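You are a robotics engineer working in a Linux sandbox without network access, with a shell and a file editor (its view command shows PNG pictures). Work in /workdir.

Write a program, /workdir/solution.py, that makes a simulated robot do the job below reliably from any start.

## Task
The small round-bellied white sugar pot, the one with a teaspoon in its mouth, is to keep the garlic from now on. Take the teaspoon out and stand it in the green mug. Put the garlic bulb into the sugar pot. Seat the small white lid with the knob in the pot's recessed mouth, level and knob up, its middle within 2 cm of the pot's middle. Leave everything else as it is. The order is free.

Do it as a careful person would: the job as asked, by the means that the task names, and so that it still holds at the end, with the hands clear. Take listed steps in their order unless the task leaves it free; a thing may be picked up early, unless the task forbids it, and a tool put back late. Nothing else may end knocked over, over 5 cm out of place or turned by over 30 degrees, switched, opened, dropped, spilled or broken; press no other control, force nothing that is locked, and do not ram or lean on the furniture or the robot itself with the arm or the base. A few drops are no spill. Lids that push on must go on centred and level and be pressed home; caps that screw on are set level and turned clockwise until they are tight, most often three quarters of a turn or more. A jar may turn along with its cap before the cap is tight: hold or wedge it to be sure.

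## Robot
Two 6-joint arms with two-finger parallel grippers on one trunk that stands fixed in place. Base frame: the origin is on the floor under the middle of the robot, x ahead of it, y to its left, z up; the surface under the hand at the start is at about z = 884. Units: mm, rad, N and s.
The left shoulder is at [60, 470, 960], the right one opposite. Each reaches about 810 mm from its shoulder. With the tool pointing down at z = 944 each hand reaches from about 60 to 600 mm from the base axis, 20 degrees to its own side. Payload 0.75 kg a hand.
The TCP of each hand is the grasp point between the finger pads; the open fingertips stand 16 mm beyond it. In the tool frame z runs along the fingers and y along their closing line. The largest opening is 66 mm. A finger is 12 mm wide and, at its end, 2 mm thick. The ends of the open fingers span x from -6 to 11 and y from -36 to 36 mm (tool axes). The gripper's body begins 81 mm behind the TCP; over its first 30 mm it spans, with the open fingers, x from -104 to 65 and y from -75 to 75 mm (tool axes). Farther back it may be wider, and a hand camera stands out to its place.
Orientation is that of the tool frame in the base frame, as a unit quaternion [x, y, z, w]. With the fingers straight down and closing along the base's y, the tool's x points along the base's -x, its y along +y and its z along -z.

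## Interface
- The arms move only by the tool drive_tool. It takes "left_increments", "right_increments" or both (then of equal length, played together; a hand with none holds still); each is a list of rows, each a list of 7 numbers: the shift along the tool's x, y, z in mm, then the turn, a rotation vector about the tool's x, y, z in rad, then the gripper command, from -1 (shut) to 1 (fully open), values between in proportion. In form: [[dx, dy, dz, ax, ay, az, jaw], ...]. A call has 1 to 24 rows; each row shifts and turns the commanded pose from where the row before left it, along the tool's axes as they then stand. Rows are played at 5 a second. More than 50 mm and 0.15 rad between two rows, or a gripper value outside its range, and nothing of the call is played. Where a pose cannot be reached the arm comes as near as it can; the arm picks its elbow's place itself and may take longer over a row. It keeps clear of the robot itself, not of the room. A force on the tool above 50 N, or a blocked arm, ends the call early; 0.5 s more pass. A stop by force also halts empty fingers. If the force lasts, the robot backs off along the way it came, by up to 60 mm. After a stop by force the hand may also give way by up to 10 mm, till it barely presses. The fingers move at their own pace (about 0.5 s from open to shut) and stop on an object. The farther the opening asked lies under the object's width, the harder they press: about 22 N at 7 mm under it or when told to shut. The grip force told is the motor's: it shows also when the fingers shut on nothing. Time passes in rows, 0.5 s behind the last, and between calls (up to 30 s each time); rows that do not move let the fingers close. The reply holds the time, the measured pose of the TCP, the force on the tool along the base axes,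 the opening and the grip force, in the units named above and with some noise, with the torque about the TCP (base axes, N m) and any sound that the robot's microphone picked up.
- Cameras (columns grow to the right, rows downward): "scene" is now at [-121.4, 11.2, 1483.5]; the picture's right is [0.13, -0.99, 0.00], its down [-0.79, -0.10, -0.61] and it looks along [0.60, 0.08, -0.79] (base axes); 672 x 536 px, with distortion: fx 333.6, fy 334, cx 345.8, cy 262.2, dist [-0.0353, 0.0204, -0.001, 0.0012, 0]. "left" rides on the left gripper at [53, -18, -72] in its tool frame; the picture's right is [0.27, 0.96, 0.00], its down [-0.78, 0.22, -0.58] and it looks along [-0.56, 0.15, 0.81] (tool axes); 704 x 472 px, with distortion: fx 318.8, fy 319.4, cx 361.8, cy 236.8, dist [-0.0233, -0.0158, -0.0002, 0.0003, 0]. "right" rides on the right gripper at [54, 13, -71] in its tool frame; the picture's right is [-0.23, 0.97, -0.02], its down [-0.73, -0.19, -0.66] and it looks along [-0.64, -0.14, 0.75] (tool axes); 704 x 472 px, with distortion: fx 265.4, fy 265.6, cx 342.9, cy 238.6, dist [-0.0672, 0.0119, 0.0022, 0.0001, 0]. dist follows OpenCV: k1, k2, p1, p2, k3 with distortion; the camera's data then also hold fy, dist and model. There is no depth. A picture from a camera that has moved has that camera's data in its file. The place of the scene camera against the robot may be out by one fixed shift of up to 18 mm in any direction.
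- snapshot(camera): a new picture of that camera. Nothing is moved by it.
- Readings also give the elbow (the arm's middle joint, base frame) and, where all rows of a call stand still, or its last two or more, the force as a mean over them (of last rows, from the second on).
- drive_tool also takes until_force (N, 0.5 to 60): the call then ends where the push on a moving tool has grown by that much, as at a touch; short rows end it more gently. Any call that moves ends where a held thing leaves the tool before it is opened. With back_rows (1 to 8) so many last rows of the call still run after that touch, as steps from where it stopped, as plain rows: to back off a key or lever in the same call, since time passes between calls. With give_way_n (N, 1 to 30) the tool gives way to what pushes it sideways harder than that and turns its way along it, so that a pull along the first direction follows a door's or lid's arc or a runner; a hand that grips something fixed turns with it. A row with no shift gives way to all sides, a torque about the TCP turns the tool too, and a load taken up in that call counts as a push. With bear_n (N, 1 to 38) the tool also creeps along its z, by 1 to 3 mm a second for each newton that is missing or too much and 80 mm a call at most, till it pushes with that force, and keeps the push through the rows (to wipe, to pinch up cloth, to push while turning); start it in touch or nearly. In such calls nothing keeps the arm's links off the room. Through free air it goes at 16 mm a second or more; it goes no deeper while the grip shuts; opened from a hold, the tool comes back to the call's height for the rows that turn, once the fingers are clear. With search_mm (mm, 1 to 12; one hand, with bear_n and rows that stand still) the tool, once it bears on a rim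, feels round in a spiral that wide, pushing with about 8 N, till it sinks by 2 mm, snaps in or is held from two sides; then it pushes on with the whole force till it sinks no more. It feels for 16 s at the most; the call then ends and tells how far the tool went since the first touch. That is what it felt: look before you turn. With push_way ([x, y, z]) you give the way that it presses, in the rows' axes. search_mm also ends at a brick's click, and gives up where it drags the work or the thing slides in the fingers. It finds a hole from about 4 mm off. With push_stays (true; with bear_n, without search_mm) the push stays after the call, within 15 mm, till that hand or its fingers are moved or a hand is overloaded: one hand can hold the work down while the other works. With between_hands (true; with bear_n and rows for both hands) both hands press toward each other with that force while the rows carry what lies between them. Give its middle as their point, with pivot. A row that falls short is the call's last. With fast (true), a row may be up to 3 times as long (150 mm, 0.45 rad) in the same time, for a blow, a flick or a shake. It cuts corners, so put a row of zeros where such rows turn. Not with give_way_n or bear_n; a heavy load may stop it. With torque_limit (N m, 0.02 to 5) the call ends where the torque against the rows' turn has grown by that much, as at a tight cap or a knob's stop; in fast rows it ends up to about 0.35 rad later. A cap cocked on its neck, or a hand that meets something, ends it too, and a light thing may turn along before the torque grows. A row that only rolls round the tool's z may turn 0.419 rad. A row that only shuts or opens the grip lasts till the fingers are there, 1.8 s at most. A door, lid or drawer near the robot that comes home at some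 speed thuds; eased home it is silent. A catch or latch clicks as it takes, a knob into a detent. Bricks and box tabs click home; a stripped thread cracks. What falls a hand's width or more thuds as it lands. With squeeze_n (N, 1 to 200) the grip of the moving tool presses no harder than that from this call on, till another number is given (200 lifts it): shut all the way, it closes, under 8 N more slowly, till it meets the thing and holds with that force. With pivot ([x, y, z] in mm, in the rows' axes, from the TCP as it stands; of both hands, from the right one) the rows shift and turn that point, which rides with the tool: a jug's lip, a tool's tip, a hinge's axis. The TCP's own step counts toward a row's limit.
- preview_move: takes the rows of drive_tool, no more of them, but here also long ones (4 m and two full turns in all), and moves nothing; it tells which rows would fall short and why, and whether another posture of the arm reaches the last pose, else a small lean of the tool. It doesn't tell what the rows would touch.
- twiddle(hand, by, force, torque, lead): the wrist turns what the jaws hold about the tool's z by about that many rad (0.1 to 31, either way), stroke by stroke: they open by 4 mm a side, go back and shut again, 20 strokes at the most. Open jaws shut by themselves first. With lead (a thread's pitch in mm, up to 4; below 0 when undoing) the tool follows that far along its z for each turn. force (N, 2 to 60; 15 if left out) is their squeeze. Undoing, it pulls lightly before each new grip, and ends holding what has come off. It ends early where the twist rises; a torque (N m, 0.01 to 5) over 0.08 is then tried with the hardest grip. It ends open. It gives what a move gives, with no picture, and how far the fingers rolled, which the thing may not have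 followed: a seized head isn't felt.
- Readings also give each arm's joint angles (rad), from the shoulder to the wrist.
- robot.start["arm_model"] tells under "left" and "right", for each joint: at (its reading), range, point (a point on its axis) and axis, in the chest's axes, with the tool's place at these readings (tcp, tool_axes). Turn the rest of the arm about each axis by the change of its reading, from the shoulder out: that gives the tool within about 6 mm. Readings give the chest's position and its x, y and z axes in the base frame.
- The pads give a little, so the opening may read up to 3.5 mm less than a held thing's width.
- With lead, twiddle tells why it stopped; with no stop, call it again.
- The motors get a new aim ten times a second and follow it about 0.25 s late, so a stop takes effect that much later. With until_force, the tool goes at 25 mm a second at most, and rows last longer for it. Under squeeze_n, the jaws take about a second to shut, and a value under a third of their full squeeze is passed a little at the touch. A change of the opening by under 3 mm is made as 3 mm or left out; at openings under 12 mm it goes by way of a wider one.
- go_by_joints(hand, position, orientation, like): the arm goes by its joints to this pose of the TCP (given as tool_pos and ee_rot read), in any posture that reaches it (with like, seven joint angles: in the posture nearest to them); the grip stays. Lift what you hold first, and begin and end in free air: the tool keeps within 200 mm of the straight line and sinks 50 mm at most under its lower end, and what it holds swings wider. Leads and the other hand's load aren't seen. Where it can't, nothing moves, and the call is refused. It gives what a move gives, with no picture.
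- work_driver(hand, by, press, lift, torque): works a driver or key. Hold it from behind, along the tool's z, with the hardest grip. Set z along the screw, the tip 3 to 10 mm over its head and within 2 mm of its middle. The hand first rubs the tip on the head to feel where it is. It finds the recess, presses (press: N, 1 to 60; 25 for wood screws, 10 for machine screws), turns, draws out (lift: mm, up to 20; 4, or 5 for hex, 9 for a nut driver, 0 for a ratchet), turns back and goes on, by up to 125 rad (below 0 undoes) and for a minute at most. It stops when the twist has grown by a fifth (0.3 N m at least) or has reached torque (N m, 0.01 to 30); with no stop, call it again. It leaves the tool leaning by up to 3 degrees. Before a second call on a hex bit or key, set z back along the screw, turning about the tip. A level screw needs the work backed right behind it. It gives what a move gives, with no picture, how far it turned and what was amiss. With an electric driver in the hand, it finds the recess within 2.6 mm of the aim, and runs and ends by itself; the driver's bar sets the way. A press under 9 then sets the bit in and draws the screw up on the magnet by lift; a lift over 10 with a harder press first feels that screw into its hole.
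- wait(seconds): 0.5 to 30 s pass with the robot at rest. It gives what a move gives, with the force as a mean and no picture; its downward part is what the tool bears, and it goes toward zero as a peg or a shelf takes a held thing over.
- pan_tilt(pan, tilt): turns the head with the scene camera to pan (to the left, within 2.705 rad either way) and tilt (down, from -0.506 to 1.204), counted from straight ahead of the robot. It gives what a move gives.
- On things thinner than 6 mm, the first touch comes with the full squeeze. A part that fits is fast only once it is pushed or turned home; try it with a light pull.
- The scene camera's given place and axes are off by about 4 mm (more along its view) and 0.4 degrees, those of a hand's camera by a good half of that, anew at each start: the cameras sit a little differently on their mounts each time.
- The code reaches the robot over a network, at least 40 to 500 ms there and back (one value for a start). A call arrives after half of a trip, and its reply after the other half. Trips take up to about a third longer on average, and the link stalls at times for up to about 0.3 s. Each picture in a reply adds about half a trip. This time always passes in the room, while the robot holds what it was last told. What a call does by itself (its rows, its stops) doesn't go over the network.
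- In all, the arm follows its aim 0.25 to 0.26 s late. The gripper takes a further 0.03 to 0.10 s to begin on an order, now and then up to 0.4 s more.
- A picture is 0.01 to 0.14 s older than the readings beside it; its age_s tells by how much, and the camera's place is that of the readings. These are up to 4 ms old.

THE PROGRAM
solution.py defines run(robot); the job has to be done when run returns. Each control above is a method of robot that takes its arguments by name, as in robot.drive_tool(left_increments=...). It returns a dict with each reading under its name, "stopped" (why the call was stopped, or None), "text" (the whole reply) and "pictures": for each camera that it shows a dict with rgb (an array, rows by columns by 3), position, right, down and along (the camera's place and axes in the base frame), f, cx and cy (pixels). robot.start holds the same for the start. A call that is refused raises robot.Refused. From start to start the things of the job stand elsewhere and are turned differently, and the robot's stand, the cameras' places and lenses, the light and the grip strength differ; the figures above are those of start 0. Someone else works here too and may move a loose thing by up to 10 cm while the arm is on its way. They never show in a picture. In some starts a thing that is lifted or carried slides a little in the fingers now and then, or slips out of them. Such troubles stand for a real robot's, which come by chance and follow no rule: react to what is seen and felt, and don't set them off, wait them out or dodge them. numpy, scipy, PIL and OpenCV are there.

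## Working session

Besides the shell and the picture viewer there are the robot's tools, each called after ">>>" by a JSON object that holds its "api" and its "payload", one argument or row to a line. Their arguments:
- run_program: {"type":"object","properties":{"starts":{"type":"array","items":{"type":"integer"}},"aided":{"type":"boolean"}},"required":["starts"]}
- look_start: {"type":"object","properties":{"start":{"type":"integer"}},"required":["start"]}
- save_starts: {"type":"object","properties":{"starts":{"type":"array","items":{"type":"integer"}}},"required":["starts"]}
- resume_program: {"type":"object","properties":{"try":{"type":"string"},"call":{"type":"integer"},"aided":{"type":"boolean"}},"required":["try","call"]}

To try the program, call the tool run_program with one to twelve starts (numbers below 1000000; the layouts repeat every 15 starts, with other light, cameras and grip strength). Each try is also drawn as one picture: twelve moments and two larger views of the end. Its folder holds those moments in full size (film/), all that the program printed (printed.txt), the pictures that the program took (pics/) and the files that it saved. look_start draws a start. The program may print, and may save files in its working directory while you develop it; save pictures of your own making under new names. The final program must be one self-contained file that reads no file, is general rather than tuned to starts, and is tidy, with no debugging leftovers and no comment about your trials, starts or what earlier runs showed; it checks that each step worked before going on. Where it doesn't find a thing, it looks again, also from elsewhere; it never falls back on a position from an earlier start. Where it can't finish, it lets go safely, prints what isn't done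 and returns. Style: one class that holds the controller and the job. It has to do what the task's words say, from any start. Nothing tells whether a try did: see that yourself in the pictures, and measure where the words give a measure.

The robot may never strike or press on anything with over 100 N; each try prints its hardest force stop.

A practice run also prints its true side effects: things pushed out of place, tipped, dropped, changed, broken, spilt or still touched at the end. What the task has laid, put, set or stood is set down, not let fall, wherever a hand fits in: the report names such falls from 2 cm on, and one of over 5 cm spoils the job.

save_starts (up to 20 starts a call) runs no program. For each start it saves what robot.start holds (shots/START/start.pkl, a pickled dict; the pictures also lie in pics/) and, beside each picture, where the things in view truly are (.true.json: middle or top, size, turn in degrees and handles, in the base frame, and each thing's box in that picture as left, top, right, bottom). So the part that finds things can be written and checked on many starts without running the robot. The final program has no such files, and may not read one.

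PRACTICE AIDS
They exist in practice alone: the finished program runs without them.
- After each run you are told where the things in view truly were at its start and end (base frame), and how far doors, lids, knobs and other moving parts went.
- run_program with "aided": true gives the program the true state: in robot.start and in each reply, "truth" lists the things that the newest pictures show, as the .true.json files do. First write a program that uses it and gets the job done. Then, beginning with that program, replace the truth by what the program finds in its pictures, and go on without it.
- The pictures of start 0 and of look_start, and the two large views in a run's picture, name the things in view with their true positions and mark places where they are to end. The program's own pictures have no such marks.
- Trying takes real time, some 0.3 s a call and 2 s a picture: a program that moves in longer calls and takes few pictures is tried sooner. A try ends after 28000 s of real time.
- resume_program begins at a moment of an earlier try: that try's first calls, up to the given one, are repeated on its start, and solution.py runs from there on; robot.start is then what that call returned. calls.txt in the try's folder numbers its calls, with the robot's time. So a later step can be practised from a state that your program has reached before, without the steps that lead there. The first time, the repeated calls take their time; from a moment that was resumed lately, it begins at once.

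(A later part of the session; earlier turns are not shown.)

```bash
cd /workdir/dev; wc -l parts/*; cat parts/00_head.py parts/10_geom.py parts/20_shapes.py
```

```text
   69 parts/00_head.py
  214 parts/10_geom.py
  190 parts/20_shapes.py
  254 parts/30_class.py
  102 parts/40_plan.py
  228 parts/50_see.py
  265 parts/60_job.py
 1322 total
"""Stand the teaspoon in the green mug, put the garlic into the sugar pot, seat the lid.

The arms' readings are a few degrees off, so the program first calibrates both arms and
their cameras against the grain of the worktop. It then measures each thing by fitting
its outline to several pictures, and plans leaning grips that reach and keep clear.
Lengths are in mm, angles in rad; a pose is a 4 x 4 matrix in the base frame.
"""
from functools import lru_cache
from itertools import combinations, product
from operator import itemgetter
from types import SimpleNamespace as Record

import cv2
import numpy as np
from scipy.spatial.transform import Rotation

SIDES = ("left", "right")
OTHER = {"left": "right", "right": "left"}
DEG = np.pi / 180
X, Y, Z = np.eye(3)
first_of = itemgetter(0)

# What may be amiss in an arm, and by how much: joint zeros (0:6), tilt (6:8) and place
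# (8:11) of its foot, link lengths (11:13), shift and turn of its camera (13:19).
FLAW_SPREAD = np.r_[np.array([0.8, 0.6, 0.8, 2.5, 1.5, 2.5, 0.5, 0.5]) * DEG,
                    2, 2, 2, 0.7, 0.7, 3, 3, 5, np.full(3, 0.25 * DEG)]
PICTURE_SPREAD = np.r_[np.full(3, 0.3), np.full(3, 0.07 * DEG)]
JOINT_PLAY = np.array([0.08, 0.8, 0.2, 0.08, 0.1, 0.1]) * DEG
RAISE = np.array([0, -1, 0, 0, 0, 0])
SWEEP = np.array([600, 600, 450, 200, 250, 110])

# The hand in its own frame. Finger sections are (z, least x, greatest x, thickness).
FULL_GAP = 66.0
FINGER_SECTIONS = ([(18, -4, 10, 4), (-25, -13, 25, 18)],
                   [(-25, -13, 27, 24), (-40, -16, 34, 30), (-52, -19, 33, 32), (-70, -26, 20, 32)])
FINGER_EDGES = np.array([[(-1.6, 33.2, 16), (8.2, 33.2, 16)],
                         [(-6.1, 33.2, -9), (-1.6, 33.2, 16)],
                         [(8.3, 35.0, 16), (13.5, 45.5, -9)]])
HAND_BOXES = (((-25, -75, -115), (25, 75, -81)), ((30, -32, -95), (72, 32, -54)),
              ((-104, -24, -150), (-40, 24, -93)), ((-40, -40, -230), (40, 40, -115)))

# Each standing thing as round walls to keep clear of: (inner radius, outer radius, height).
WALLS = {"pot": [(33, 39.5, 65.5), (38, 45, 50)], "mug": [(34.5, 39.5, 96)],
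         "garlic": [(0, 29, 34), (0, 11, 52)], "lid": [(0, 39, 16), (0, 10, 38)]}
# How much brighter, warmer and greener than the worktop a thing may look: (least, most).
TINTS = {"mug": ((-1.5, -1.0, 0.22), (0.4, 1.5, 2.0)), "pot": ((0.1, -0.1, -0.14), (2.0, 0.45, 0.16)),
         "lid": ((0.07, -0.15, -0.18), (2.0, 0.55, 0.16)), "garlic": ((-0.4, 0.1, -0.12), (1.2, 0.7, 0.16))}

# The teaspoon along its length: half the handle's width, and the height of its edge.
SPOON_WIDTH = ((-66, -54, -34, -8, 13, 21), (3.0, 3.5, 3.0, 1.4, 0.7, 1.4))
SPOON_ARCH = ((-69, -54, -34, -8, 11, 25, 47, 70), (2.5, 1.0, 4.4, 10.4, 14.2, 12.6, 10.6, 12.0))

# The part of the worktop that the hands can reach: its middle, and its half sizes along x and y.
WORK_MIDDLE, WORK_SPAN = np.array([470.0, 0, 0]), np.array([260, 480])

# The first look round: what each hand faces, with which roll and swing (degrees).
TOURS = {"left": [("garlic", -60, -15), ("mug", -150, -20), ("pot", -165, -20), ("pot", -70, 0), ("mug", 0, 15),
                  ("pot", 70, 0), ("garlic", 100, 10), ("mug", 160, 25), ("garlic", 170, 25)],
         "right": [("lid", 60, 15), ("lid", 160, 20), ("pot", 165, 20), ("pot", 70, 0), ("lid", 0, -15),
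                   ("pot", -70, 0), ("pot", -165, -20), ("lid", -170, -25)]}

# For each thing to be moved: where it is to end, the point of it that the hand steers, the
# finger gaps that show it is held, how far above its place it waits, and how far the fingers open.
STEPS = {"spoon": Record(goal="mug", core=(24, 0, 8), widths=(2.5, 11), rise=108, loosen=22),
         "garlic": Record(goal="pot", core=(0, 0, 16), widths=(38, 62), rise=34, loosen=4.5),
         "lid": Record(goal="pot", core=(0, 0, 0), widths=(13, 23), rise=28, loosen=16)}
PINCH = np.array([3.0, 0, 9])
OPENING = {"spoon": 40.0, "garlic": FULL_GAP, "lid": FULL_GAP}
LEVERS = np.array([1, 1, 1, 60, 60, 60])


# ---------------------------------------------------------------- geometry

def unit(v):
    return v / np.maximum(np.linalg.norm(v, axis=-1, keepdims=True), 1e-9)


def turn(vector):
    return Rotation.from_rotvec(vector).as_matrix()


def about_y(angle):
    c, s = np.cos(angle), np.sin(angle)
    return np.array([[c, 0, s], [0, 1, 0], [-s, 0, c]])


def about_z(angle):
    c, s = np.cos(angle), np.sin(angle)
    return np.array([[c, -s, 0], [s, c, 0], [0, 0, 1]])


def bearing(v):
    return np.arctan2(v[1], v[0])


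def pose_of(place, axes=np.eye(3)):
    pose = np.eye(4)
    pose[:3, :3], pose[:3, 3] = axes, place
    return pose


def inverse(pose):
    return pose_of(-pose[:3, 3] @ pose[:3, :3], pose[:3, :3].T)


def carry(pose, points):
    return np.asarray(points) @ pose[:3, :3].T + pose[:3, 3]


def shifted(pose, by):
    return pose_of(pose[:3, 3] + by, pose[:3, :3])


def nudged(pose, twist):
    """The pose shifted by twist[:3] and turned about its own origin by twist[3:]."""
    return pose_of(pose[:3, 3] + twist[:3], turn(twist[3:]) @ pose[:3, :3])


def twist_to(goal, pose):
    angles = Rotation.from_matrix(goal[:3, :3] @ pose[:3, :3].T).as_rotvec()
    return np.r_[goal[:3, 3] - pose[:3, 3], angles]


def slopes(function, at, steps):
    """How the pose that a function gives changes with each of its arguments."""
    now = function(at)
    return np.array([twist_to(function(at + step), now) for step in np.diag(steps)]).T / steps


def apart(first, second):
    """The level distance between two places."""
    return np.linalg.norm(first[:2] - second[:2])


def tilt_of(pose):
    return np.arccos(pose[2, 2].clip(-1, 1))


def swung(start, end):
    """The shortest turn that takes one direction to another."""
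    return turn(unit(np.cross(start, end)) * np.arccos(np.clip(unit(start) @ unit(end), -1, 1)))


def all_round(step):
    return [about_z(angle * DEG) for angle in range(0, 360, step)]


def leaning(azimuth, lean, roll=np.pi):
    """Tool axes that point down, leaning toward the azimuth; a roll of pi puts the camera on top."""
    return about_z(azimuth) @ about_y(np.pi - lean) @ about_z(roll)


def aimed(axes, point, place):
    """The pose with these axes that has a point of its own frame at the place."""
    return pose_of(place - axes @ point, axes)


def clearance(points, walls):
    """The least distance of the points from round walls; below zero inside one."""
    out = np.hypot(points[:, :1] - walls[:, 0], points[:, 1:2] - walls[:, 1])
    beside, above = np.maximum(out - walls[:, 3], walls[:, 2] - out), points[:, 2:] - walls[:, 4]
    return np.min(np.hypot(beside.clip(0), above.clip(0)) + np.minimum(np.maximum(beside, above), 0))


def unbroken(postures):
    """Whether all postures exist and follow on from each other without a flip of the wrist."""
    return all(q is not None for q in postures) and np.abs(np.diff(postures, axis=0)).max(initial=0) < 0.8


def strain(posture):
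    """A cost for postures with the forearm rolled far or the wrist nearly straight."""
    return 5 * abs(posture[3]) + 20 * max(0.5 - posture[4], 0)


@lru_cache
def hand_points(gap):
    """Points all over the hand, in the tool frame."""
    points = [(x, sign * (gap / 2 + y), 16 - back)
              for back in (*range(0, 48, 4), 52, 62, 75, 88) for sign in (-1, 1)
              for x in (-2 - 0.18 * back, np.interp(back, (0, 25, 60), (8.5, 14, 34)))
              for y in (0, min(2.5 + 0.42 * back, 28))]
    for low, high in HAND_BOXES:
        points += product(*(np.linspace(a, b, (b - a) // 25 + 2) for a, b in zip(low, high)))
    return np.array(points)


# ---------------------------------------------------------------- pictures

def project(view, points, eye=None):
    """Pixels of the points; those behind the camera land far outside the picture."""
    local = carry(inverse(view.eye if eye is None else eye), points)
    depth = np.maximum(local[..., 2], 1e-3)
    x, y = local[..., 0] / depth, local[..., 1] / depth
    k1, k2, p1, p2, k3 = view.dist
    r2 = np.minimum(x * x + y * y, view.widest)
    gain = 1 + r2 * (k1 + r2 * (k2 + r2 * k3)) + 2 * (p1 * y.clip(-3, 3) + p2 * x.clip(-3, 3))
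    bent = np.stack([x * gain + p2 * r2, y * gain + p1 * r2], axis=-1)
    return (bent * view.focal + view.middle).clip(-2e4, 2e4)


def sight_lines(view, pixels):
    """Directions, in the camera's frame, in which the pixels look."""
    lines = np.c_[(pixels - view.middle) / view.focal, np.ones(len(pixels))]
    for _ in range(20):
        lines[:, :2] += (pixels - project(view, lines, np.eye(4))) / view.focal
    return lines


def sample(image, pixels):
    """The image's values at fractional pixels; zero outside it."""
    flat = pixels.reshape(-1, 2).astype(np.float32)
    grid = np.resize(flat, (len(flat) // 256 + 1, 256, 2))
    values = cv2.remap(image, grid, None, cv2.INTER_LINEAR).reshape(-1, *image.shape[2:])
    return values[:len(flat)].reshape(pixels.shape[:-1] + image.shape[2:])


def blur(image, sigma):
    return cv2.GaussianBlur(image, (0, 0), sigma)


def blot(mask, pixels):
    cv2.fillConvexPoly(mask, cv2.convexHull(np.int32(np.round(pixels))), 0)


def peak_offset(values):
    """Per row: where its greatest value lies, in samples from the row's middle."""
    rows, at = np.arange(len(values)), values[:, 1:-1].argmax(axis=1) + 1
    before, top, after = (values[rows, at + k] for k in (-1, 0, 1))
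    fraction = 0.5 * (after - before) / np.maximum(2 * top - before - after, 1e-9)
    return at + fraction.clip(-1, 1) - (values.shape[1] - 1) / 2


def grain_marks(view, height):
    """Specks of the worktop, found in a view of it from straight above: (sight lines, looks)."""
    eye = view.eye[:3, 3]
    above = eye[2] - height
    pitch = np.clip(1.1 * above / view.focal[0], 0.7, 1.4)
    middle = eye + view.eye[:3, 2] * above
    steps = (np.arange(480) - 240) * pitch
    plane = np.dstack([*np.meshgrid(middle[0] + steps, middle[1] + steps), np.full((480, 480), height)])
    pixels = project(view, plane)
    colour = sample(view.tone, pixels)
    usable = np.float32((sample(view.free, pixels) > 0.99)
                        & (np.linalg.norm(plane - eye, axis=-1) < 2.2 * above)
                        & (np.ptp(blur(colour, 2), axis=-1) < 0.6))

    def mean(values, sigma):
        return blur(values * usable, sigma / pitch) / (blur(usable, sigma / pitch) + 1e-4)

    grey = colour.mean(axis=-1)
    grain = mean(grey, 0.6) - mean(grey, 4)
    grain *= usable / np.sqrt(mean(grain ** 2, 8) + 1e-6)
    keys, looks = cv2.SIFT_create(900, 3, 0.04, 8, 1.2).detectAndCompute(
        np.uint8((128 + 32 * grain).clip(0, 255)), cv2.erode(np.uint8(usable), np.ones((9, 9))))
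    if len(keys) < 20:
        return None
    spots = (np.array([key.pt for key in keys]) - 240.25) * pitch + middle[:2]
    return unit(carry(inverse(view.eye), np.c_[spots, np.full(len(spots), height)])), looks


def on_plane(eye, lines, height):
    """Where sight lines meet a level plane, and how that moves with the eye and the plane."""
    rays = lines @ eye[:3, :3].T
    run = rays / rays[:, 2:]
    reach = run * (height - eye[2, 3])
    moves = np.concatenate([np.tile(np.eye(3), (len(rays), 1, 1)), np.cross(np.eye(3), reach[:, None])], axis=1)
    moves -= moves[:, :, 2:] * run[:, None]
    return (eye[:3, 3] + reach)[:, :2], moves[:, :, :2].transpose(0, 2, 1).reshape(-1, 6), run[:, :2].ravel()


def shared_marks(first, second, height):
    """Sight lines to the specks that both views show, or None."""
    pairs = cv2.BFMatcher().knnMatch(first.marks[1], second.marks[1], k=2)
    pairs = np.array([(a.queryIdx, a.trainIdx) for a, b in pairs if a.distance < 0.8 * b.distance])
    if len(pairs) < 10:
        return None
    lines = first.marks[0][pairs[:, 0]], second.marks[0][pairs[:, 1]]
    here, there = on_plane(first.eye, lines[0], height)[0], on_plane(second.eye, lines[1], height)[0]
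    mapping, agree = cv2.estimateAffine2D(here.copy(), there.copy(), ransacReprojThreshold=2.0)
    if mapping is None or agree.sum() < 10 or np.abs(mapping[:, :2] - np.eye(2)).max() > 0.25:
        return None
    keep = np.flatnonzero(agree)
    return lines[0][keep], lines[1][keep]


# ---------------------------------------------------------------- shapes

def ring(radius, height, tube, count=48, side=1, shade=0, solid=True):
    """A round wire. side: its outer (1) or inner (-1) edge; shade 1: brighter than what lies beyond."""
    angles = np.linspace(0, 2 * np.pi, count, endpoint=False)
    spokes = np.c_[np.cos(angles), np.sin(angles), np.zeros(count)]
    return Record(points=radius * spokes + height * Z, runs=np.cross(Z, spokes), tube=tube,
                  side=side, shade=shade, solid=solid)


def spoon_edge():
    """The teaspoon's edge as one wire: x runs toward its bowl, z is up when it lies flat."""
    handle, angles = np.linspace(-65.5, 19.5, 16), np.linspace(0.45, 2.85, 8)
    x = np.r_[handle, 46.8 - 21.3 * np.cos(angles)]
    width = np.r_[np.interp(handle, *SPOON_WIDTH), np.sin(angles) * (13.3 + 1.2 * np.cos(angles))]
    side = np.c_[x, width, np.interp(x, *SPOON_ARCH)]
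    points = np.r_[[(-68.2, 0, side[0, 2])], side * (1, -1, 1), [(68.2, 0, side[-1, 2])], side[::-1]]
    runs = unit(np.roll(points, -1, axis=0) - points)
    return Record(points=points, runs=unit(runs + np.roll(runs, 1, axis=0)), tube=0.6, side=1, shade=0, solid=False)


# Wires of each thing at its usual size, from the top down, with the origin in its foot.
SHAPES = {
    "pot": [ring(41, 60.4, 7, side=-1, shade=1, solid=False), ring(37.6, 64.4, 1.1, shade=1), ring(7, 35, 37.2)],
    "lid": [ring(1.5, 31.3, 7, 16), ring(36.2, 8.6, 2.8, 64, shade=1)],
    "mug": [ring(37.2, 95, 0.8), ring(25.1, 9.8, 13.4, 32)],
    "garlic": [ring(8.5, 15.4, 18.7)],
    "spoon": [spoon_edge()],
}
BULKS = {"spoon": SHAPES["spoon"][0].points,
         "lid": np.r_[ring(39, 7, 0, 20).points, ring(32, 0, 0, 20).points],
         "garlic": np.r_[ring(28, 14, 0, 16).points, ring(18, 0, 0, 12).points]}


def outline(shape, pose, scale, eye):
    """Points on the outline that an eye sees of a shape, and the outward directions there."""
    points, normals = [], []
    for wire in shape:
        centres = carry(pose, scale * wire.points)
        runs = wire.runs @ pose[:3, :3].T
        toward = eye - centres
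        toward = toward - runs * np.sum(toward * runs, axis=-1, keepdims=True)
        facing = np.sign((toward @ pose[:3, 2]).mean(axis=-1))[..., None, None]
        sine = np.minimum(scale * wire.tube / np.linalg.norm(toward, axis=-1, keepdims=True), 0.9)
        normal = wire.side * facing * unit(np.cross(runs, toward)) * np.sqrt(1 - sine ** 2) + unit(toward) * sine
        points.append(centres + scale * wire.tube * normal)
        normals.append(normal)
    return np.concatenate(points, axis=-2), np.concatenate(normals, axis=-2)


def shades(shape):
    return np.concatenate([np.full(len(wire.points), wire.shade) for wire in shape])


def bare(shape, pixels):
    """Which outline points are not behind a solid wire that comes earlier in the shape."""
    shown, first = np.ones(len(pixels), bool), 0
    for wire in shape:
        last = first + len(wire.points)
        if wire.solid:
            hull = cv2.convexHull(np.float32(pixels[first:last]))
            shown[last:] &= np.array([cv2.pointPolygonTest(hull, tuple(p), True) < -2 for p in pixels[last:]], bool)
        first = last
    return shown


def contrast(tone):
    """Brightness and two stressed colour differences."""
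    mix = np.float32([[0.33, 1.5, -0.6], [0.34, 0, 1.2], [0.33, -1.5, -0.6]])
    channels = tone @ mix
    return np.dstack([blur(channels[..., 0], 0.7), blur(channels[..., 1:], 1.3)])


def edge_evidence(view, shape, pose, scale, reach):
    """Pairs the outline's visible points with the picture's edges up to reach mm from them."""
    eye = view.eye[:3, 3]
    points, normals = outline(shape, pose, scale, eye)
    pixels = project(view, points)
    shown = sample(view.free, pixels) > 0.99
    if shown.sum() < 6:
        return None
    shown &= bare(shape, pixels)
    points, normals, pixels, shade = points[shown], normals[shown], pixels[shown], shades(shape)[shown]
    if len(points) < 6:
        return None
    along = unit(project(view, points + 0.2 * unit(np.cross(normals, eye - points))) - pixels)
    outward = along[:, ::-1] * (1, -1)
    per_mm = np.sum((project(view, points + 0.2 * normals) - pixels) * outward, axis=1) / 0.2
    outward *= np.sign(per_mm)[:, None]
    span = np.clip(reach * np.abs(per_mm), 2.0, 25)[:, None]
    offsets = np.linspace(-1, 1, 4 * int(span.max()) + 3)
    profile = sample(view.contrast, pixels[:, None] + outward[:, None] * (span * offsets)[..., None])
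    change = np.gradient(profile, axis=1) / (span * (offsets[1] - offsets[0]))[..., None]
    strength = np.where(shade[:, None] == 0, np.linalg.norm(change, axis=-1), -change[..., 0]).clip(0)
    found = peak_offset(strength * np.exp(-offsets ** 2 / 2)) * (offsets[1] - offsets[0])
    top = strength[np.arange(len(found)), np.abs(offsets - found[:, None]).argmin(axis=1)]
    return Record(view=view, local=carry(inverse(pose), points) / scale, outward=outward,
                  edges=pixels + outward * span * found[:, None], miss=span[:, 0] * found,
                  noise=np.hypot(0.5, 0.3 * per_mm), trust=(np.abs(found) < 0.85) * top ** 2 / (top ** 2 + 0.025 ** 2))


def doubt(level, height=0.1, tilt=0.005, spin=0.005, size=1e-4):
    """How far a fit may stray: in place (mm), in angle (degrees) and in size (as a share)."""
    return np.array([level, level, height, tilt * DEG, tilt * DEG, spin * DEG, size])


def fit_outline(views, shape, pose, scale, spread, reaches=(5, 3, 2, 1.5, 1.5)):
    """Fits pose and scale to the pictures; spread says how far each of the seven may be off."""
    state, evidence = np.zeros(7), []
    steps = np.r_[np.full(3, 1e-2), np.full(4, 1e-4)]

    def misses(state):
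        placed, size = nudged(pose, state[:6]), scale * (1 + state[6])
        return np.concatenate([np.sum((project(e.view, carry(placed, size * e.local)) - e.edges) * e.outward, axis=1)
                               / e.noise for e in evidence])

    for reach in reaches:
        evidence = [e for view in views
                    if (e := edge_evidence(view, shape, nudged(pose, state[:6]), scale * (1 + state[6]), reach))]
        if not evidence:
            return pose, scale
        trust = np.concatenate([e.trust for e in evidence])
        miss = misses(state)
        slope = np.array([misses(state + step) - miss for step in np.diag(steps)]).T / steps
        for leeway in (3 * reach, reach, reach / 1.5):
            weight = 0.5 * trust / (1 + (miss / leeway) ** 2) ** 2
            step = -np.linalg.solve(slope.T @ (slope * weight[:, None]) + np.diag(spread ** -2),
                                    slope.T @ (weight * miss) + state * spread ** -2)
            state, miss = state + step, miss + slope @ step
    return nudged(pose, state[:6]), scale * (1 + state[6])


def agreement(view, shape, pose, scale, shifts=np.zeros((1, 3)), grain=1.2):
    """For each shift of the pose: how well edges of that grain (mm) follow the outline, up to 1."""
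    if len(shifts) > 1500:
        return np.concatenate([agreement(view, shape, pose, scale, half, grain) for half in np.array_split(shifts, 2)])
    eye = view.eye[:3, 3]
    points, normals = outline(shape, pose, scale, eye - shifts[:, None])
    points += shifts[:, None]
    pixels = project(view, points)
    along = unit(project(view, points + 0.2 * unit(np.cross(normals, eye - points))) - pixels)
    outward = along[..., ::-1] * (1, -1)
    outward *= np.sign(np.sum((project(view, points + 0.2 * normals) - pixels) * outward, axis=-1))[..., None]
    step = round(np.clip(grain * view.focal[0] / np.linalg.norm(points.mean(axis=(0, 1)) - eye), 1, 12), 1)
    if step not in view.blurs:
        view.blurs = {step: blur(view.contrast, 0.5 * step)}
    across, lengthwise = (sample(view.blurs[step], pixels - step * way) - sample(view.blurs[step], pixels + step * way)
                          for way in (outward, along))
    wrong = (shades(shape) != 0) & (across[..., 0] < 0)
    across, lengthwise = np.sum(across ** 2, axis=-1), np.sum(lengthwise ** 2, axis=-1)
    follows = (np.where(wrong, 0, across) - lengthwise) / (across + lengthwise + 0.07 ** 2)
    shown = np.minimum(sample(view.free, pixels - step * outward), sample(view.free, pixels + step * outward)) > 0.99
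    return np.sum(follows.clip(-0.3) * shown, axis=1) / (0.75 * shown.sum(axis=1) + 0.25 * shown.shape[1])


def best_fit(views, shape, poses, shifts, scale, leeway):
    """Tries each pose at each shift, and fits the likeliest to the views: (agreement, pose)."""
    found = []
    for pose in poses:
        tried, scores = shifts, np.zeros(len(shifts))
        for view in views:
            scores += agreement(view, shape, pose, scale, tried, 2.2)
            keep = np.argsort(-scores)[:len(tried) // 4 + 30]
            tried, scores = tried[keep], scores[keep]
        found.append((scores[0], shifted(pose, tried[0])))
    fits = [fit_outline(views, shape, pose, scale, leeway)[0] for _, pose in sorted(found, key=first_of)[-6:]]
    return max(((np.mean([agreement(view, shape, pose, scale) for view in views]), pose) for pose in fits), key=first_of)


def tints(view, shape, pose, shifts):
    """For each shift: how much brighter, warmer and greener the body is than its surroundings."""
    wire = shape[-1]
    coarse = Record(**{**vars(wire), "points": wire.points[::4], "runs": wire.runs[::4]})
    pixels = project(view, outline([coarse], pose, 1.0, view.eye[:3, 3] - shifts[:, None])[0] + shifts[:, None])
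    middle = pixels.mean(axis=1, keepdims=True)
    colours = []
    for size in (0.7, 1.4):
        spots = middle + (pixels - middle) * size
        hidden = np.repeat(sample(view.free, spots)[..., None] < 0.99, 3, axis=-1)
        colours.append(np.ma.median(np.ma.array(sample(view.contrast, spots), mask=hidden), axis=1))
    return (colours[0] - colours[1]).filled(-9)


def patch(radius, step):
    """Level shifts on a grid within the radius."""
    steps = np.arange(-(radius // step), radius // step + 1) * step
    shifts = np.array(np.meshgrid(steps, steps, 0.0)).reshape(3, -1).T
    return shifts[np.linalg.norm(shifts, axis=1) <= radius]
```

```bash
cd /workdir/dev; cat parts/30_class.py parts/40_plan.py
```

```text
class Job:
    """Drives the robot and does the job."""

    def __init__(self, robot):
        self.robot = robot
        self.readings = dict(robot.start)
        self.arms = {side: self.describe_arm(side) for side in SIDES}
        self.cruise = min(self.read_pose(side)[2, 3] for side in SIDES)
        self.worktop = self.cruise - 250
        self.scene_shift = np.zeros(3)
        self.views, self.links = [], []
        self.first_scene, self.spare_places = None, []
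        # A thing is on the "worktop", on the pot's "rim", in the "pot" or "mug", in a hand, or lost (None).
        self.things = {name: Record(where=None, pose=None, scale=1.0, views=[], leeway=doubt(3), hold=None)
                       for name in SHAPES}

    # ------------------------------------------------------------ kinematics

    def describe_arm(self, side):
        model = self.robot.start["arm_model"][side]
        shoulder, elbow, wrist = np.array(model["point"])[[1, 3, 5]]
        upper = elbow - shoulder
        slant = np.arctan2(upper @ np.cross(model["axis"][1], Z), upper[2])
        return Record(shoulder=shoulder + self.readings["chest position"], crank=slant - model["at"][1],
                      links=np.linalg.norm([upper, wrist - elbow], axis=1),
                      hand=np.linalg.norm(model["tcp"] - wrist), sense=np.sign(model["axis"][0][2]),
                      limits=np.delete(model["range"], 2, axis=0), flaws=np.zeros(len(FLAW_SPREAD)),
                      command=self.read_pose(side), aim=self.joints(side), bias=np.zeros(6),
                      heading=np.zeros(6), gap=FULL_GAP, mount=None)

    def joints(self, side):
        return np.delete(self.readings[side + "_joint angles"], 2)

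    def gap(self, side):
        return self.readings[side + "_finger_gap"]

    def read_pose(self, side):
        axes = Rotation.from_quat(self.readings[side + "_ee_rot"]).as_matrix()
        return pose_of(self.readings[side + "_tool_pos"], axes)

    def forward(self, side, joints, flaws=None):
        """The tool's pose at these joint readings; by default with the flaws found so far."""
        arm = self.arms[side]
        flaws = arm.flaws if flaws is None else flaws
        q, (upper, fore) = joints + flaws[:6], arm.links + flaws[11:13]
        foot = turn([*flaws[6:8], 0]) @ about_z(arm.sense * q[0])
        axes = foot @ about_y(q[1] + q[2])
        wrist = arm.shoulder + flaws[8:11] + upper * foot @ about_y(q[1] + arm.crank)[:, 2] + fore * axes[:, 2]
        axes = axes @ about_z(arm.sense * q[3]) @ about_y(q[4]) @ about_z(arm.sense * q[5])
        return pose_of(wrist + arm.hand * axes[:, 2], axes)

    def as_read(self, side, joints):
        return self.forward(side, joints, 0 * FLAW_SPREAD)

    def posture(self, side, pose, margin=1.0):
        """Joint readings that truly bring the tool to the pose, or None if it is out of reach."""
        arm = self.arms[side]
        upper, fore = arm.links + arm.flaws[11:13]
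        foot = turn([*arm.flaws[6:8], 0])
        wrist = (pose[:3, 3] - arm.hand * pose[:3, 2] - arm.shoulder - arm.flaws[8:11]) @ foot
        span, out = np.linalg.norm(wrist), np.hypot(*wrist[:2])
        if span > upper + fore - 3 - 5 * margin or out < 120 + 20 * margin:
            return None
        bend = np.arccos((span ** 2 - upper ** 2 - fore ** 2) / (2 * upper * fore))
        slant = np.arctan2(out, wrist[2]) - np.arctan2(fore * np.sin(bend), upper + fore * np.cos(bend))
        rest = (foot @ about_z(bearing(wrist)) @ about_y(slant + bend)).T @ pose[:3, :3]
        joints = np.array([arm.sense * bearing(wrist), slant - arm.crank, bend + arm.crank,
                           arm.sense * bearing(rest[:, 2]), np.arccos(rest[2, 2].clip(-1, 1)),
                           arm.sense * np.arctan2(rest[2, 1], -rest[2, 0])]) - arm.flaws[:6]
        room = min((joints - arm.limits[:, 0]).min(), (arm.limits[:, 1] - joints).min(), joints[4] - 8 * DEG)
        return joints if room > (1.5 + 3 * margin) * DEG else None

    def tool(self, side):
        """Where the tool truly is."""
        joints = self.joints(side)
        return self.forward(side, joints) @ inverse(self.as_read(side, joints)) @ self.read_pose(side)

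    # ------------------------------------------------------------ motion

    def drive(self, side, commands, gaps=None):
        """Plays the commanded poses, one a row, and the finger gaps with them."""
        arm, rows = self.arms[side], []
        for command, gap in zip(commands, [arm.gap] * len(commands) if gaps is None else gaps):
            rows.append([*twist_to(inverse(arm.command) @ command, np.eye(4)).tolist(), float(2 * gap / FULL_GAP - 1)])
            arm.command, arm.gap = command, gap
        for first in range(0, len(rows), 24):
            reply = self.robot.drive_tool(**{side + "_increments": rows[first:first + 24]})
            self.readings.update(reply)
            if reply["stopped"]:
                arm.command, arm.aim = self.read_pose(side), self.joints(side)
                arm.bias, arm.heading = np.zeros(6), np.zeros(6)
                raise RuntimeError(f"the {side} arm stopped: {reply['stopped']}")

    def follow(self, side, postures, pace=30.0):
        """Goes through the postures at pace mm a row, leading each joint by its play."""
        arm = self.arms[side]
        commands, last = [], arm.command
        lead = arm.bias + JOINT_PLAY * arm.heading
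        for goal in postures:
            change = goal - arm.aim
            arm.heading = np.where(np.abs(change) > 0.03 * DEG, np.sign(change), arm.heading)
            lead = arm.bias + JOINT_PLAY * arm.heading
            arc = [self.as_read(side, arm.aim + change * share) for share in np.linspace(0, 1, 9)]
            steps = np.array([twist_to(b, a) for a, b in zip(arc, arc[1:])])
            far, round_ = 8 * np.linalg.norm(steps.reshape(-1, 2, 3), axis=2).max(axis=0)
            rows = int(max(far / pace, round_ / min(0.125, pace / 150))) + 1
            for share in np.arange(1, rows + 1) / rows:
                step = twist_to(self.as_read(side, arm.aim + change * share + lead), last)
                parts = int(max(np.linalg.norm(step[:3]) / 49, np.linalg.norm(step[3:]) / 0.148)) + 1
                commands += [nudged(last, step * (k + 1) / parts) for k in range(parts)]
                last = commands[-1]
            arm.aim = goal
        self.drive(side, commands)
        arm.bias = (arm.bias + arm.aim - self.joints(side)).clip(-2 * DEG, 2 * DEG)
        arm.aim = self.joints(side)

    def straight(self, side, goal):
        """Postures along the straight way to a pose, or None if the arm cannot go it."""
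        start = self.tool(side)
        twist = twist_to(goal, start)
        count = int(max(np.linalg.norm(twist[:3]) / 25, np.linalg.norm(twist[3:]) / 0.11)) + 1
        postures = [self.posture(side, nudged(start, twist * (k + 1) / count), 0.0) for k in range(count)]
        return postures if unbroken([self.joints(side), *postures]) else None

    def glide(self, side, goal, pace=12.0):
        postures = self.straight(side, goal)
        if postures is None:
            raise RuntimeError(f"the {side} arm has no straight way to {goal[:3, 3].round()}")
        self.follow(side, postures, pace)

    def settle(self, side, goal, point, within=1.0, tries=6):
        """Trims the joints till a point of the tool frame is where the goal puts it."""
        weights = np.array([1, 1, 1, 12, 12, 12])
        for _ in range(tries):
            miss = twist_to(goal @ pose_of(point), self.tool(side) @ pose_of(point))
            if np.linalg.norm(miss[:3]) < within:
                break
            joints = self.joints(side)
            effect = slopes(lambda q: self.forward(side, q) @ pose_of(point), joints, np.full(6, 1e-4))
            # The shoulder has by far the most play, so it stays still if the others can make up for it.
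            for stiffness in (1e8, 1e2):
                matrix = effect * weights[:, None]
                change = np.linalg.solve(matrix.T @ matrix + np.diag([3e4, stiffness, 3e2, 1e2, 1e2, 1e2]),
                                         matrix.T @ (miss * weights))
                left = miss - effect @ change
                if np.linalg.norm(left[3:]) < 2 * DEG and np.linalg.norm(left[:3]) < 0.6 * within:
                    break
            self.follow(side, [joints + 0.8 * change], pace=6)
        print("  settled", _, carry(goal, point) - carry(self.tool(side), point))  # DEV

    def set_gap(self, side, gap):
        """Eases the fingers to the gap, and tells where they stop."""
        now = self.gap(side)
        gaps = [*np.linspace(now, gap, int(abs(gap - now) / 12) + 2)[1:], gap, gap]
        self.drive(side, [self.arms[side].command] * len(gaps), np.clip(gaps, 0, FULL_GAP))
        return self.gap(side)

    # ------------------------------------------------------------ calibration

    def look(self, camera, learn=False):
        """Takes a picture; with learn, it also goes into the calibration."""
        picture = self.robot.snapshot(camera=camera)["pictures"][camera]
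        axes = Rotation.from_matrix(np.column_stack([picture[k] for k in ("right", "down", "along")]))
        view = Record(camera=camera, tone=np.log(picture["rgb"].astype(np.float32) + 12),
                      focal=np.array([picture["f"], picture.get("fy", picture["f"])]),
                      middle=np.array([picture["cx"], picture["cy"]]) - 0.5, dist=picture.get("dist", np.zeros(5)),
                      free=np.ones(picture["rgb"].shape[:2], np.float32), slack=np.zeros(6), marks=None, blurs={},
                      eye=pose_of(picture["position"], axes.as_matrix()))
        view.contrast = contrast(view.tone)
        view.widest = 1.3 * np.sum((view.middle / view.focal) ** 2)
        if camera not in SIDES:
            view.eye = shifted(view.eye, self.scene_shift)
            return view
        arm = self.arms[camera]
        if arm.mount is None:
            arm.mount = inverse(self.read_pose(camera)) @ view.eye
        view.joints, view.gap = self.joints(camera), self.gap(camera)
        view.mount = inverse(self.as_read(camera, view.joints)) @ view.eye
        view.eye = self.eye_of(view, arm.flaws)
        for side, sign, sections in product(SIDES, (-1, 1), FINGER_SECTIONS):
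            corners = carry(self.tool(side), [(x, sign * (self.gap(side) / 2 + y), z) for z, *across, thick in sections
                                              for x in across for y in (-1.5, thick)])
            if side == camera or carry(inverse(view.eye), corners)[:, 2].min() > 30:
                blot(view.free, project(view, corners))
        if not learn:
            return view
        if view.eye[2, 2] < -0.35:
            view.marks = grain_marks(view, self.worktop)
        for index, other in enumerate(self.views):
            lines = view.marks and other.marks and shared_marks(other, view, self.worktop)
            if lines:
                self.links.append((index, len(self.views), *lines))
        self.views.append(view)
        return view

    def eye_of(self, view, flaws):
        return self.forward(view.camera, view.joints, flaws) @ nudged(view.mount, flaws[13:])

    def fingertip_evidence(self, side, reach):
        """How far the open fingers' edges lie from where the camera's mount puts them, and the slopes."""
        arm = self.arms[side]
        views = [v for v in self.views if v.camera == side and v.gap > FULL_GAP - 0.5][:10]
        if len(views) < 5:
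            return np.zeros(0), np.zeros((0, 6))
        image = blur(np.mean([v.tone.mean(axis=-1) for v in views], axis=0), 0.8)
        edges = np.concatenate([FINGER_EDGES, FINGER_EDGES[:, ::-1] * (1, -1, 1)])
        points = edges[:, :1] + np.diff(edges, axis=1) * np.linspace(0.2, 0.8, 7)[:, None]

        def pixels(twist):
            return project(views[0], points, nudged(arm.mount, arm.flaws[13:] + twist))

        now = pixels(np.zeros(6))
        outward = unit(now[:, -1] - now[:, 0]) @ np.array([[0, -1], [1, 0]])
        across = now[:, :, None] + outward[:, None, None] * np.arange(-reach, reach + 0.1, 0.5)[:, None]
        found = 0.5 * peak_offset(np.gradient(np.exp(sample(image, across)).mean(axis=1), axis=1))
        slope = [np.sum((pixels(step) - now).mean(axis=1) * outward, axis=1) for step in np.eye(6) * 1e-3]
        return -found, np.array(slope).T * 1e3

    def calibrate(self, rounds=6):
        """Finds the arms' flaws and the worktop's height that make all pictures agree."""
        count = len(FLAW_SPREAD)
        block = {side: 1 + k * count + np.arange(count) for k, side in enumerate(SIDES)}
        spread = np.r_[1e4, FLAW_SPREAD, FLAW_SPREAD, np.tile(PICTURE_SPREAD, len(self.views))]
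        for leeway in 0.4 * 2.5 ** np.arange(rounds)[::-1]:
            state = np.concatenate([[0], *(self.arms[s].flaws for s in SIDES), *(v.slack for v in self.views)])
            matrix, pull = np.diag(spread ** -2), -state * spread ** -2

            def add(columns, slope, miss, weight):
                np.add.at(matrix, np.ix_(columns, columns), slope.T @ (slope * weight[:, None]))
                np.add.at(pull, columns, -slope.T @ (weight * miss))

            columns, chains = [], []
            for k, view in enumerate(self.views):
                columns.append(np.r_[block[view.camera], 1 + 2 * count + 6 * k + np.arange(6)])
                chains.append(np.c_[slopes(lambda flaws: self.eye_of(view, flaws), self.arms[view.camera].flaws,
                                           FLAW_SPREAD * 1e-3), np.eye(6)])
            for a, b, lines_a, lines_b in self.links:
                here, by_a, rise_a = on_plane(self.views[a].eye, lines_a, self.worktop)
                there, by_b, rise_b = on_plane(self.views[b].eye, lines_b, self.worktop)
                miss = (here - there).ravel()
                add(np.r_[0, columns[a], columns[b]], np.c_[rise_a - rise_b, by_a @ chains[a], -by_b @ chains[b]],
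                    miss, 0.5 / (leeway ** 2 + miss ** 2) * (leeway / 0.4) ** 1.5)
            for side in SIDES:
                miss, slope = self.fingertip_evidence(side, 14 if leeway > 3 else 4)
                add(block[side][13:], slope, miss, 3 / (1 + (miss / (3 * leeway)) ** 2))
            state += np.linalg.solve(matrix, pull)
            self.worktop += state[0]
            for side in SIDES:
                self.arms[side].flaws = state[block[side]]
            for view, slack in zip(self.views, state[1 + 2 * count:].reshape(-1, 6)):
                view.slack = slack
                view.eye = nudged(self.eye_of(view, self.arms[view.camera].flaws), slack)

    # ------------------------------------------------------------ keeping clear

    def place_of(self, name):
        return self.things[name].pose[:3, 3]

    def outward(self, side, place):
        return bearing(place - self.arms[side].shoulder)

    def held_by(self, side):
        return [name for name, thing in self.things.items() if thing.where == side]

    def bulk(self, side):
        """Points of the hand and of what it holds, in the tool frame."""
        loads = [carry(self.things[name].hold, BULKS[name]) for name in self.held_by(side)]
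        return np.concatenate([hand_points(round(self.gap(side))), *loads])

    def walls(self, side, ignore=None):
        """All that this hand must keep clear of, as rows of (x, y, inner radius, outer radius, top)."""
        rows = [(0, 0, 0, 1e4, self.worktop)]
        rows += [(x, y, 0, 30, z + 30) for x, y, z in carry(self.tool(OTHER[side]), self.bulk(OTHER[side])[::5])]
        for name, thing in self.things.items():
            if name == ignore or thing.where in (None, *SIDES) or (name, thing.where) == ("garlic", "pot"):
                continue
            x, y, z = thing.pose[:3, 3]
            if name == "spoon":
                rows += [(*point[:2], 0, 4, point[2] + 1) for point in carry(thing.pose, BULKS[name][::2])]
            elif tilt_of(thing.pose) > 15 * DEG:
                x, y, z = carry(thing.pose, 16 * Z)
                rows.append((x, y, 0, WALLS[name][0][1] + 4, z + 30))
            else:
                rows += [(x, y, inner, outer, z + top) for inner, outer, top in thing.scale * np.array(WALLS[name])]
            if name == "mug":
                rows += [(*carry(thing.pose, out * X)[:2], 0, 13, z + 86) for out in (50, 67)]
            spoon = self.things["spoon"]
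            if name in ("pot", "mug") and spoon.where is None and spoon.pose is not None:
                rows.append((x, y, 0, 60, z + 135))
        return np.array(rows)

    def travel(self, side, goal, pace=35.0):
        """Goes to a pose through free air, by way of raised postures if something is in between."""
        start, end = self.joints(side), self.posture(side, goal, 0.0)
        if end is None:
            raise RuntimeError(f"the {side} arm cannot reach {goal[:3, 3].round()}")
        points, walls = self.bulk(side), self.walls(side)

        def room(postures):
            return min(clearance(carry(self.forward(side, q), points), walls) for q in postures)

        wanted, routes = min(room([start, end]) - 1, 30), []
        for first, last in sorted(product((0, 3, 6, 10, 15, 22), repeat=2), key=sum):
            route = [(q + lift * DEG * RAISE).clip(*(self.arms[side].limits + (0.02, -0.02)).T)
                     for q, lift in ((start, 0), (start, first), (end, last), (end, 0))]
            legs = [np.linspace(a, b, int(np.abs(b - a) @ SWEEP / 20) + 2) for a, b in zip(route, route[1:])]
            routes.append((room(np.concatenate(legs)), route[1:]))
            if routes[-1][0] >= wanted:
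                break
        least, route = max(routes, key=first_of)
        if least < min(wanted - 4, 8):
            raise RuntimeError(f"the {side} arm has no clear way to {goal[:3, 3].round()}")
        self.follow(side, route, pace)

    def carry_low(self, side, goal):
        """Carries the load only as high as it must, so that it has not far to fall if it slips."""
        start, points, walls = self.tool(side), self.bulk(side), self.walls(side)
        twist = twist_to(goal, start)
        wanted = min(15, *(clearance(carry(pose, points), walls) - 1 for pose in (start, goal)))
        shares = np.linspace(0, 1, int(max(np.hypot(*twist[:2]) / 12, np.linalg.norm(twist[3:]) / 0.1)) + 3)
        routes = []
        for bow in (0, 30, -30, 60, -60):
            poses = [shifted(nudged(start, twist * share), bow * np.sin(np.pi * share) * unit(np.cross(Z, twist[:3]))
                             + (min(twist[2], 0) - twist[2] * share) * Z) for share in shares]
            rises = np.array([next((rise for rise in range(0, 160, 5)
                                    if clearance(carry(pose, points) + rise * Z, walls) >= wanted), 999.0)
                              for pose in poses], float)
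            rises[[0, -1]] = max(-twist[2], 0), max(twist[2], 0)
            ramp = np.max(rises - 22 * (len(shares) - 1) * np.abs(shares - shares[:, None]), axis=1)
            poses = [shifted(pose, rise * Z) for pose, rise in zip(poses, ramp)] + [goal]
            postures = [self.posture(side, pose, 0.0) for pose in poses]
            if unbroken([self.joints(side), *postures]):
                routes.append((ramp.mean() + abs(bow) / 5, postures))
        if not routes:
            return self.travel(side, goal, 20)
        self.follow(side, min(routes, key=first_of)[1], 26)

    def park(self, side):
        place = np.r_[self.arms[side].shoulder[:2] + (240, 0), self.worktop + 270]
        if np.linalg.norm(self.tool(side)[:3, 3] - place) > 30:
            self.travel(side, pose_of(place, leaning(0, 10 * DEG, 0)), 45)

    def vantage(self, side, place, roll, swing=0, lean=30, distance=90):
        """Brings the hand to where its camera faces the place, as nearly as asked (angles in degrees)."""
        points, walls = self.bulk(side), self.walls(side)
        changes = product((0, 8, 16, 24, 32, -10, -20), (0, -12, 12, -25, 25), (0, 20, 45, 80, 130, 200))
        for more_lean, more_swing, farther in sorted(changes, key=lambda c: abs(c[0]) + abs(c[1]) + c[2] / 3):
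            axes = leaning(self.outward(side, place) + (swing + more_swing) * DEG, (lean + more_lean) * DEG, roll * DEG)
            pose = aimed(axes, (25 - 0.36 * (distance + farther), 0, distance + farther), place)
            if (self.posture(side, pose) is not None and clearance(carry(pose, points), walls) > 36
                    and carry(pose, points)[:, 2].min() > self.worktop + 85):
                self.travel(side, pose)
                return True
        return False
```

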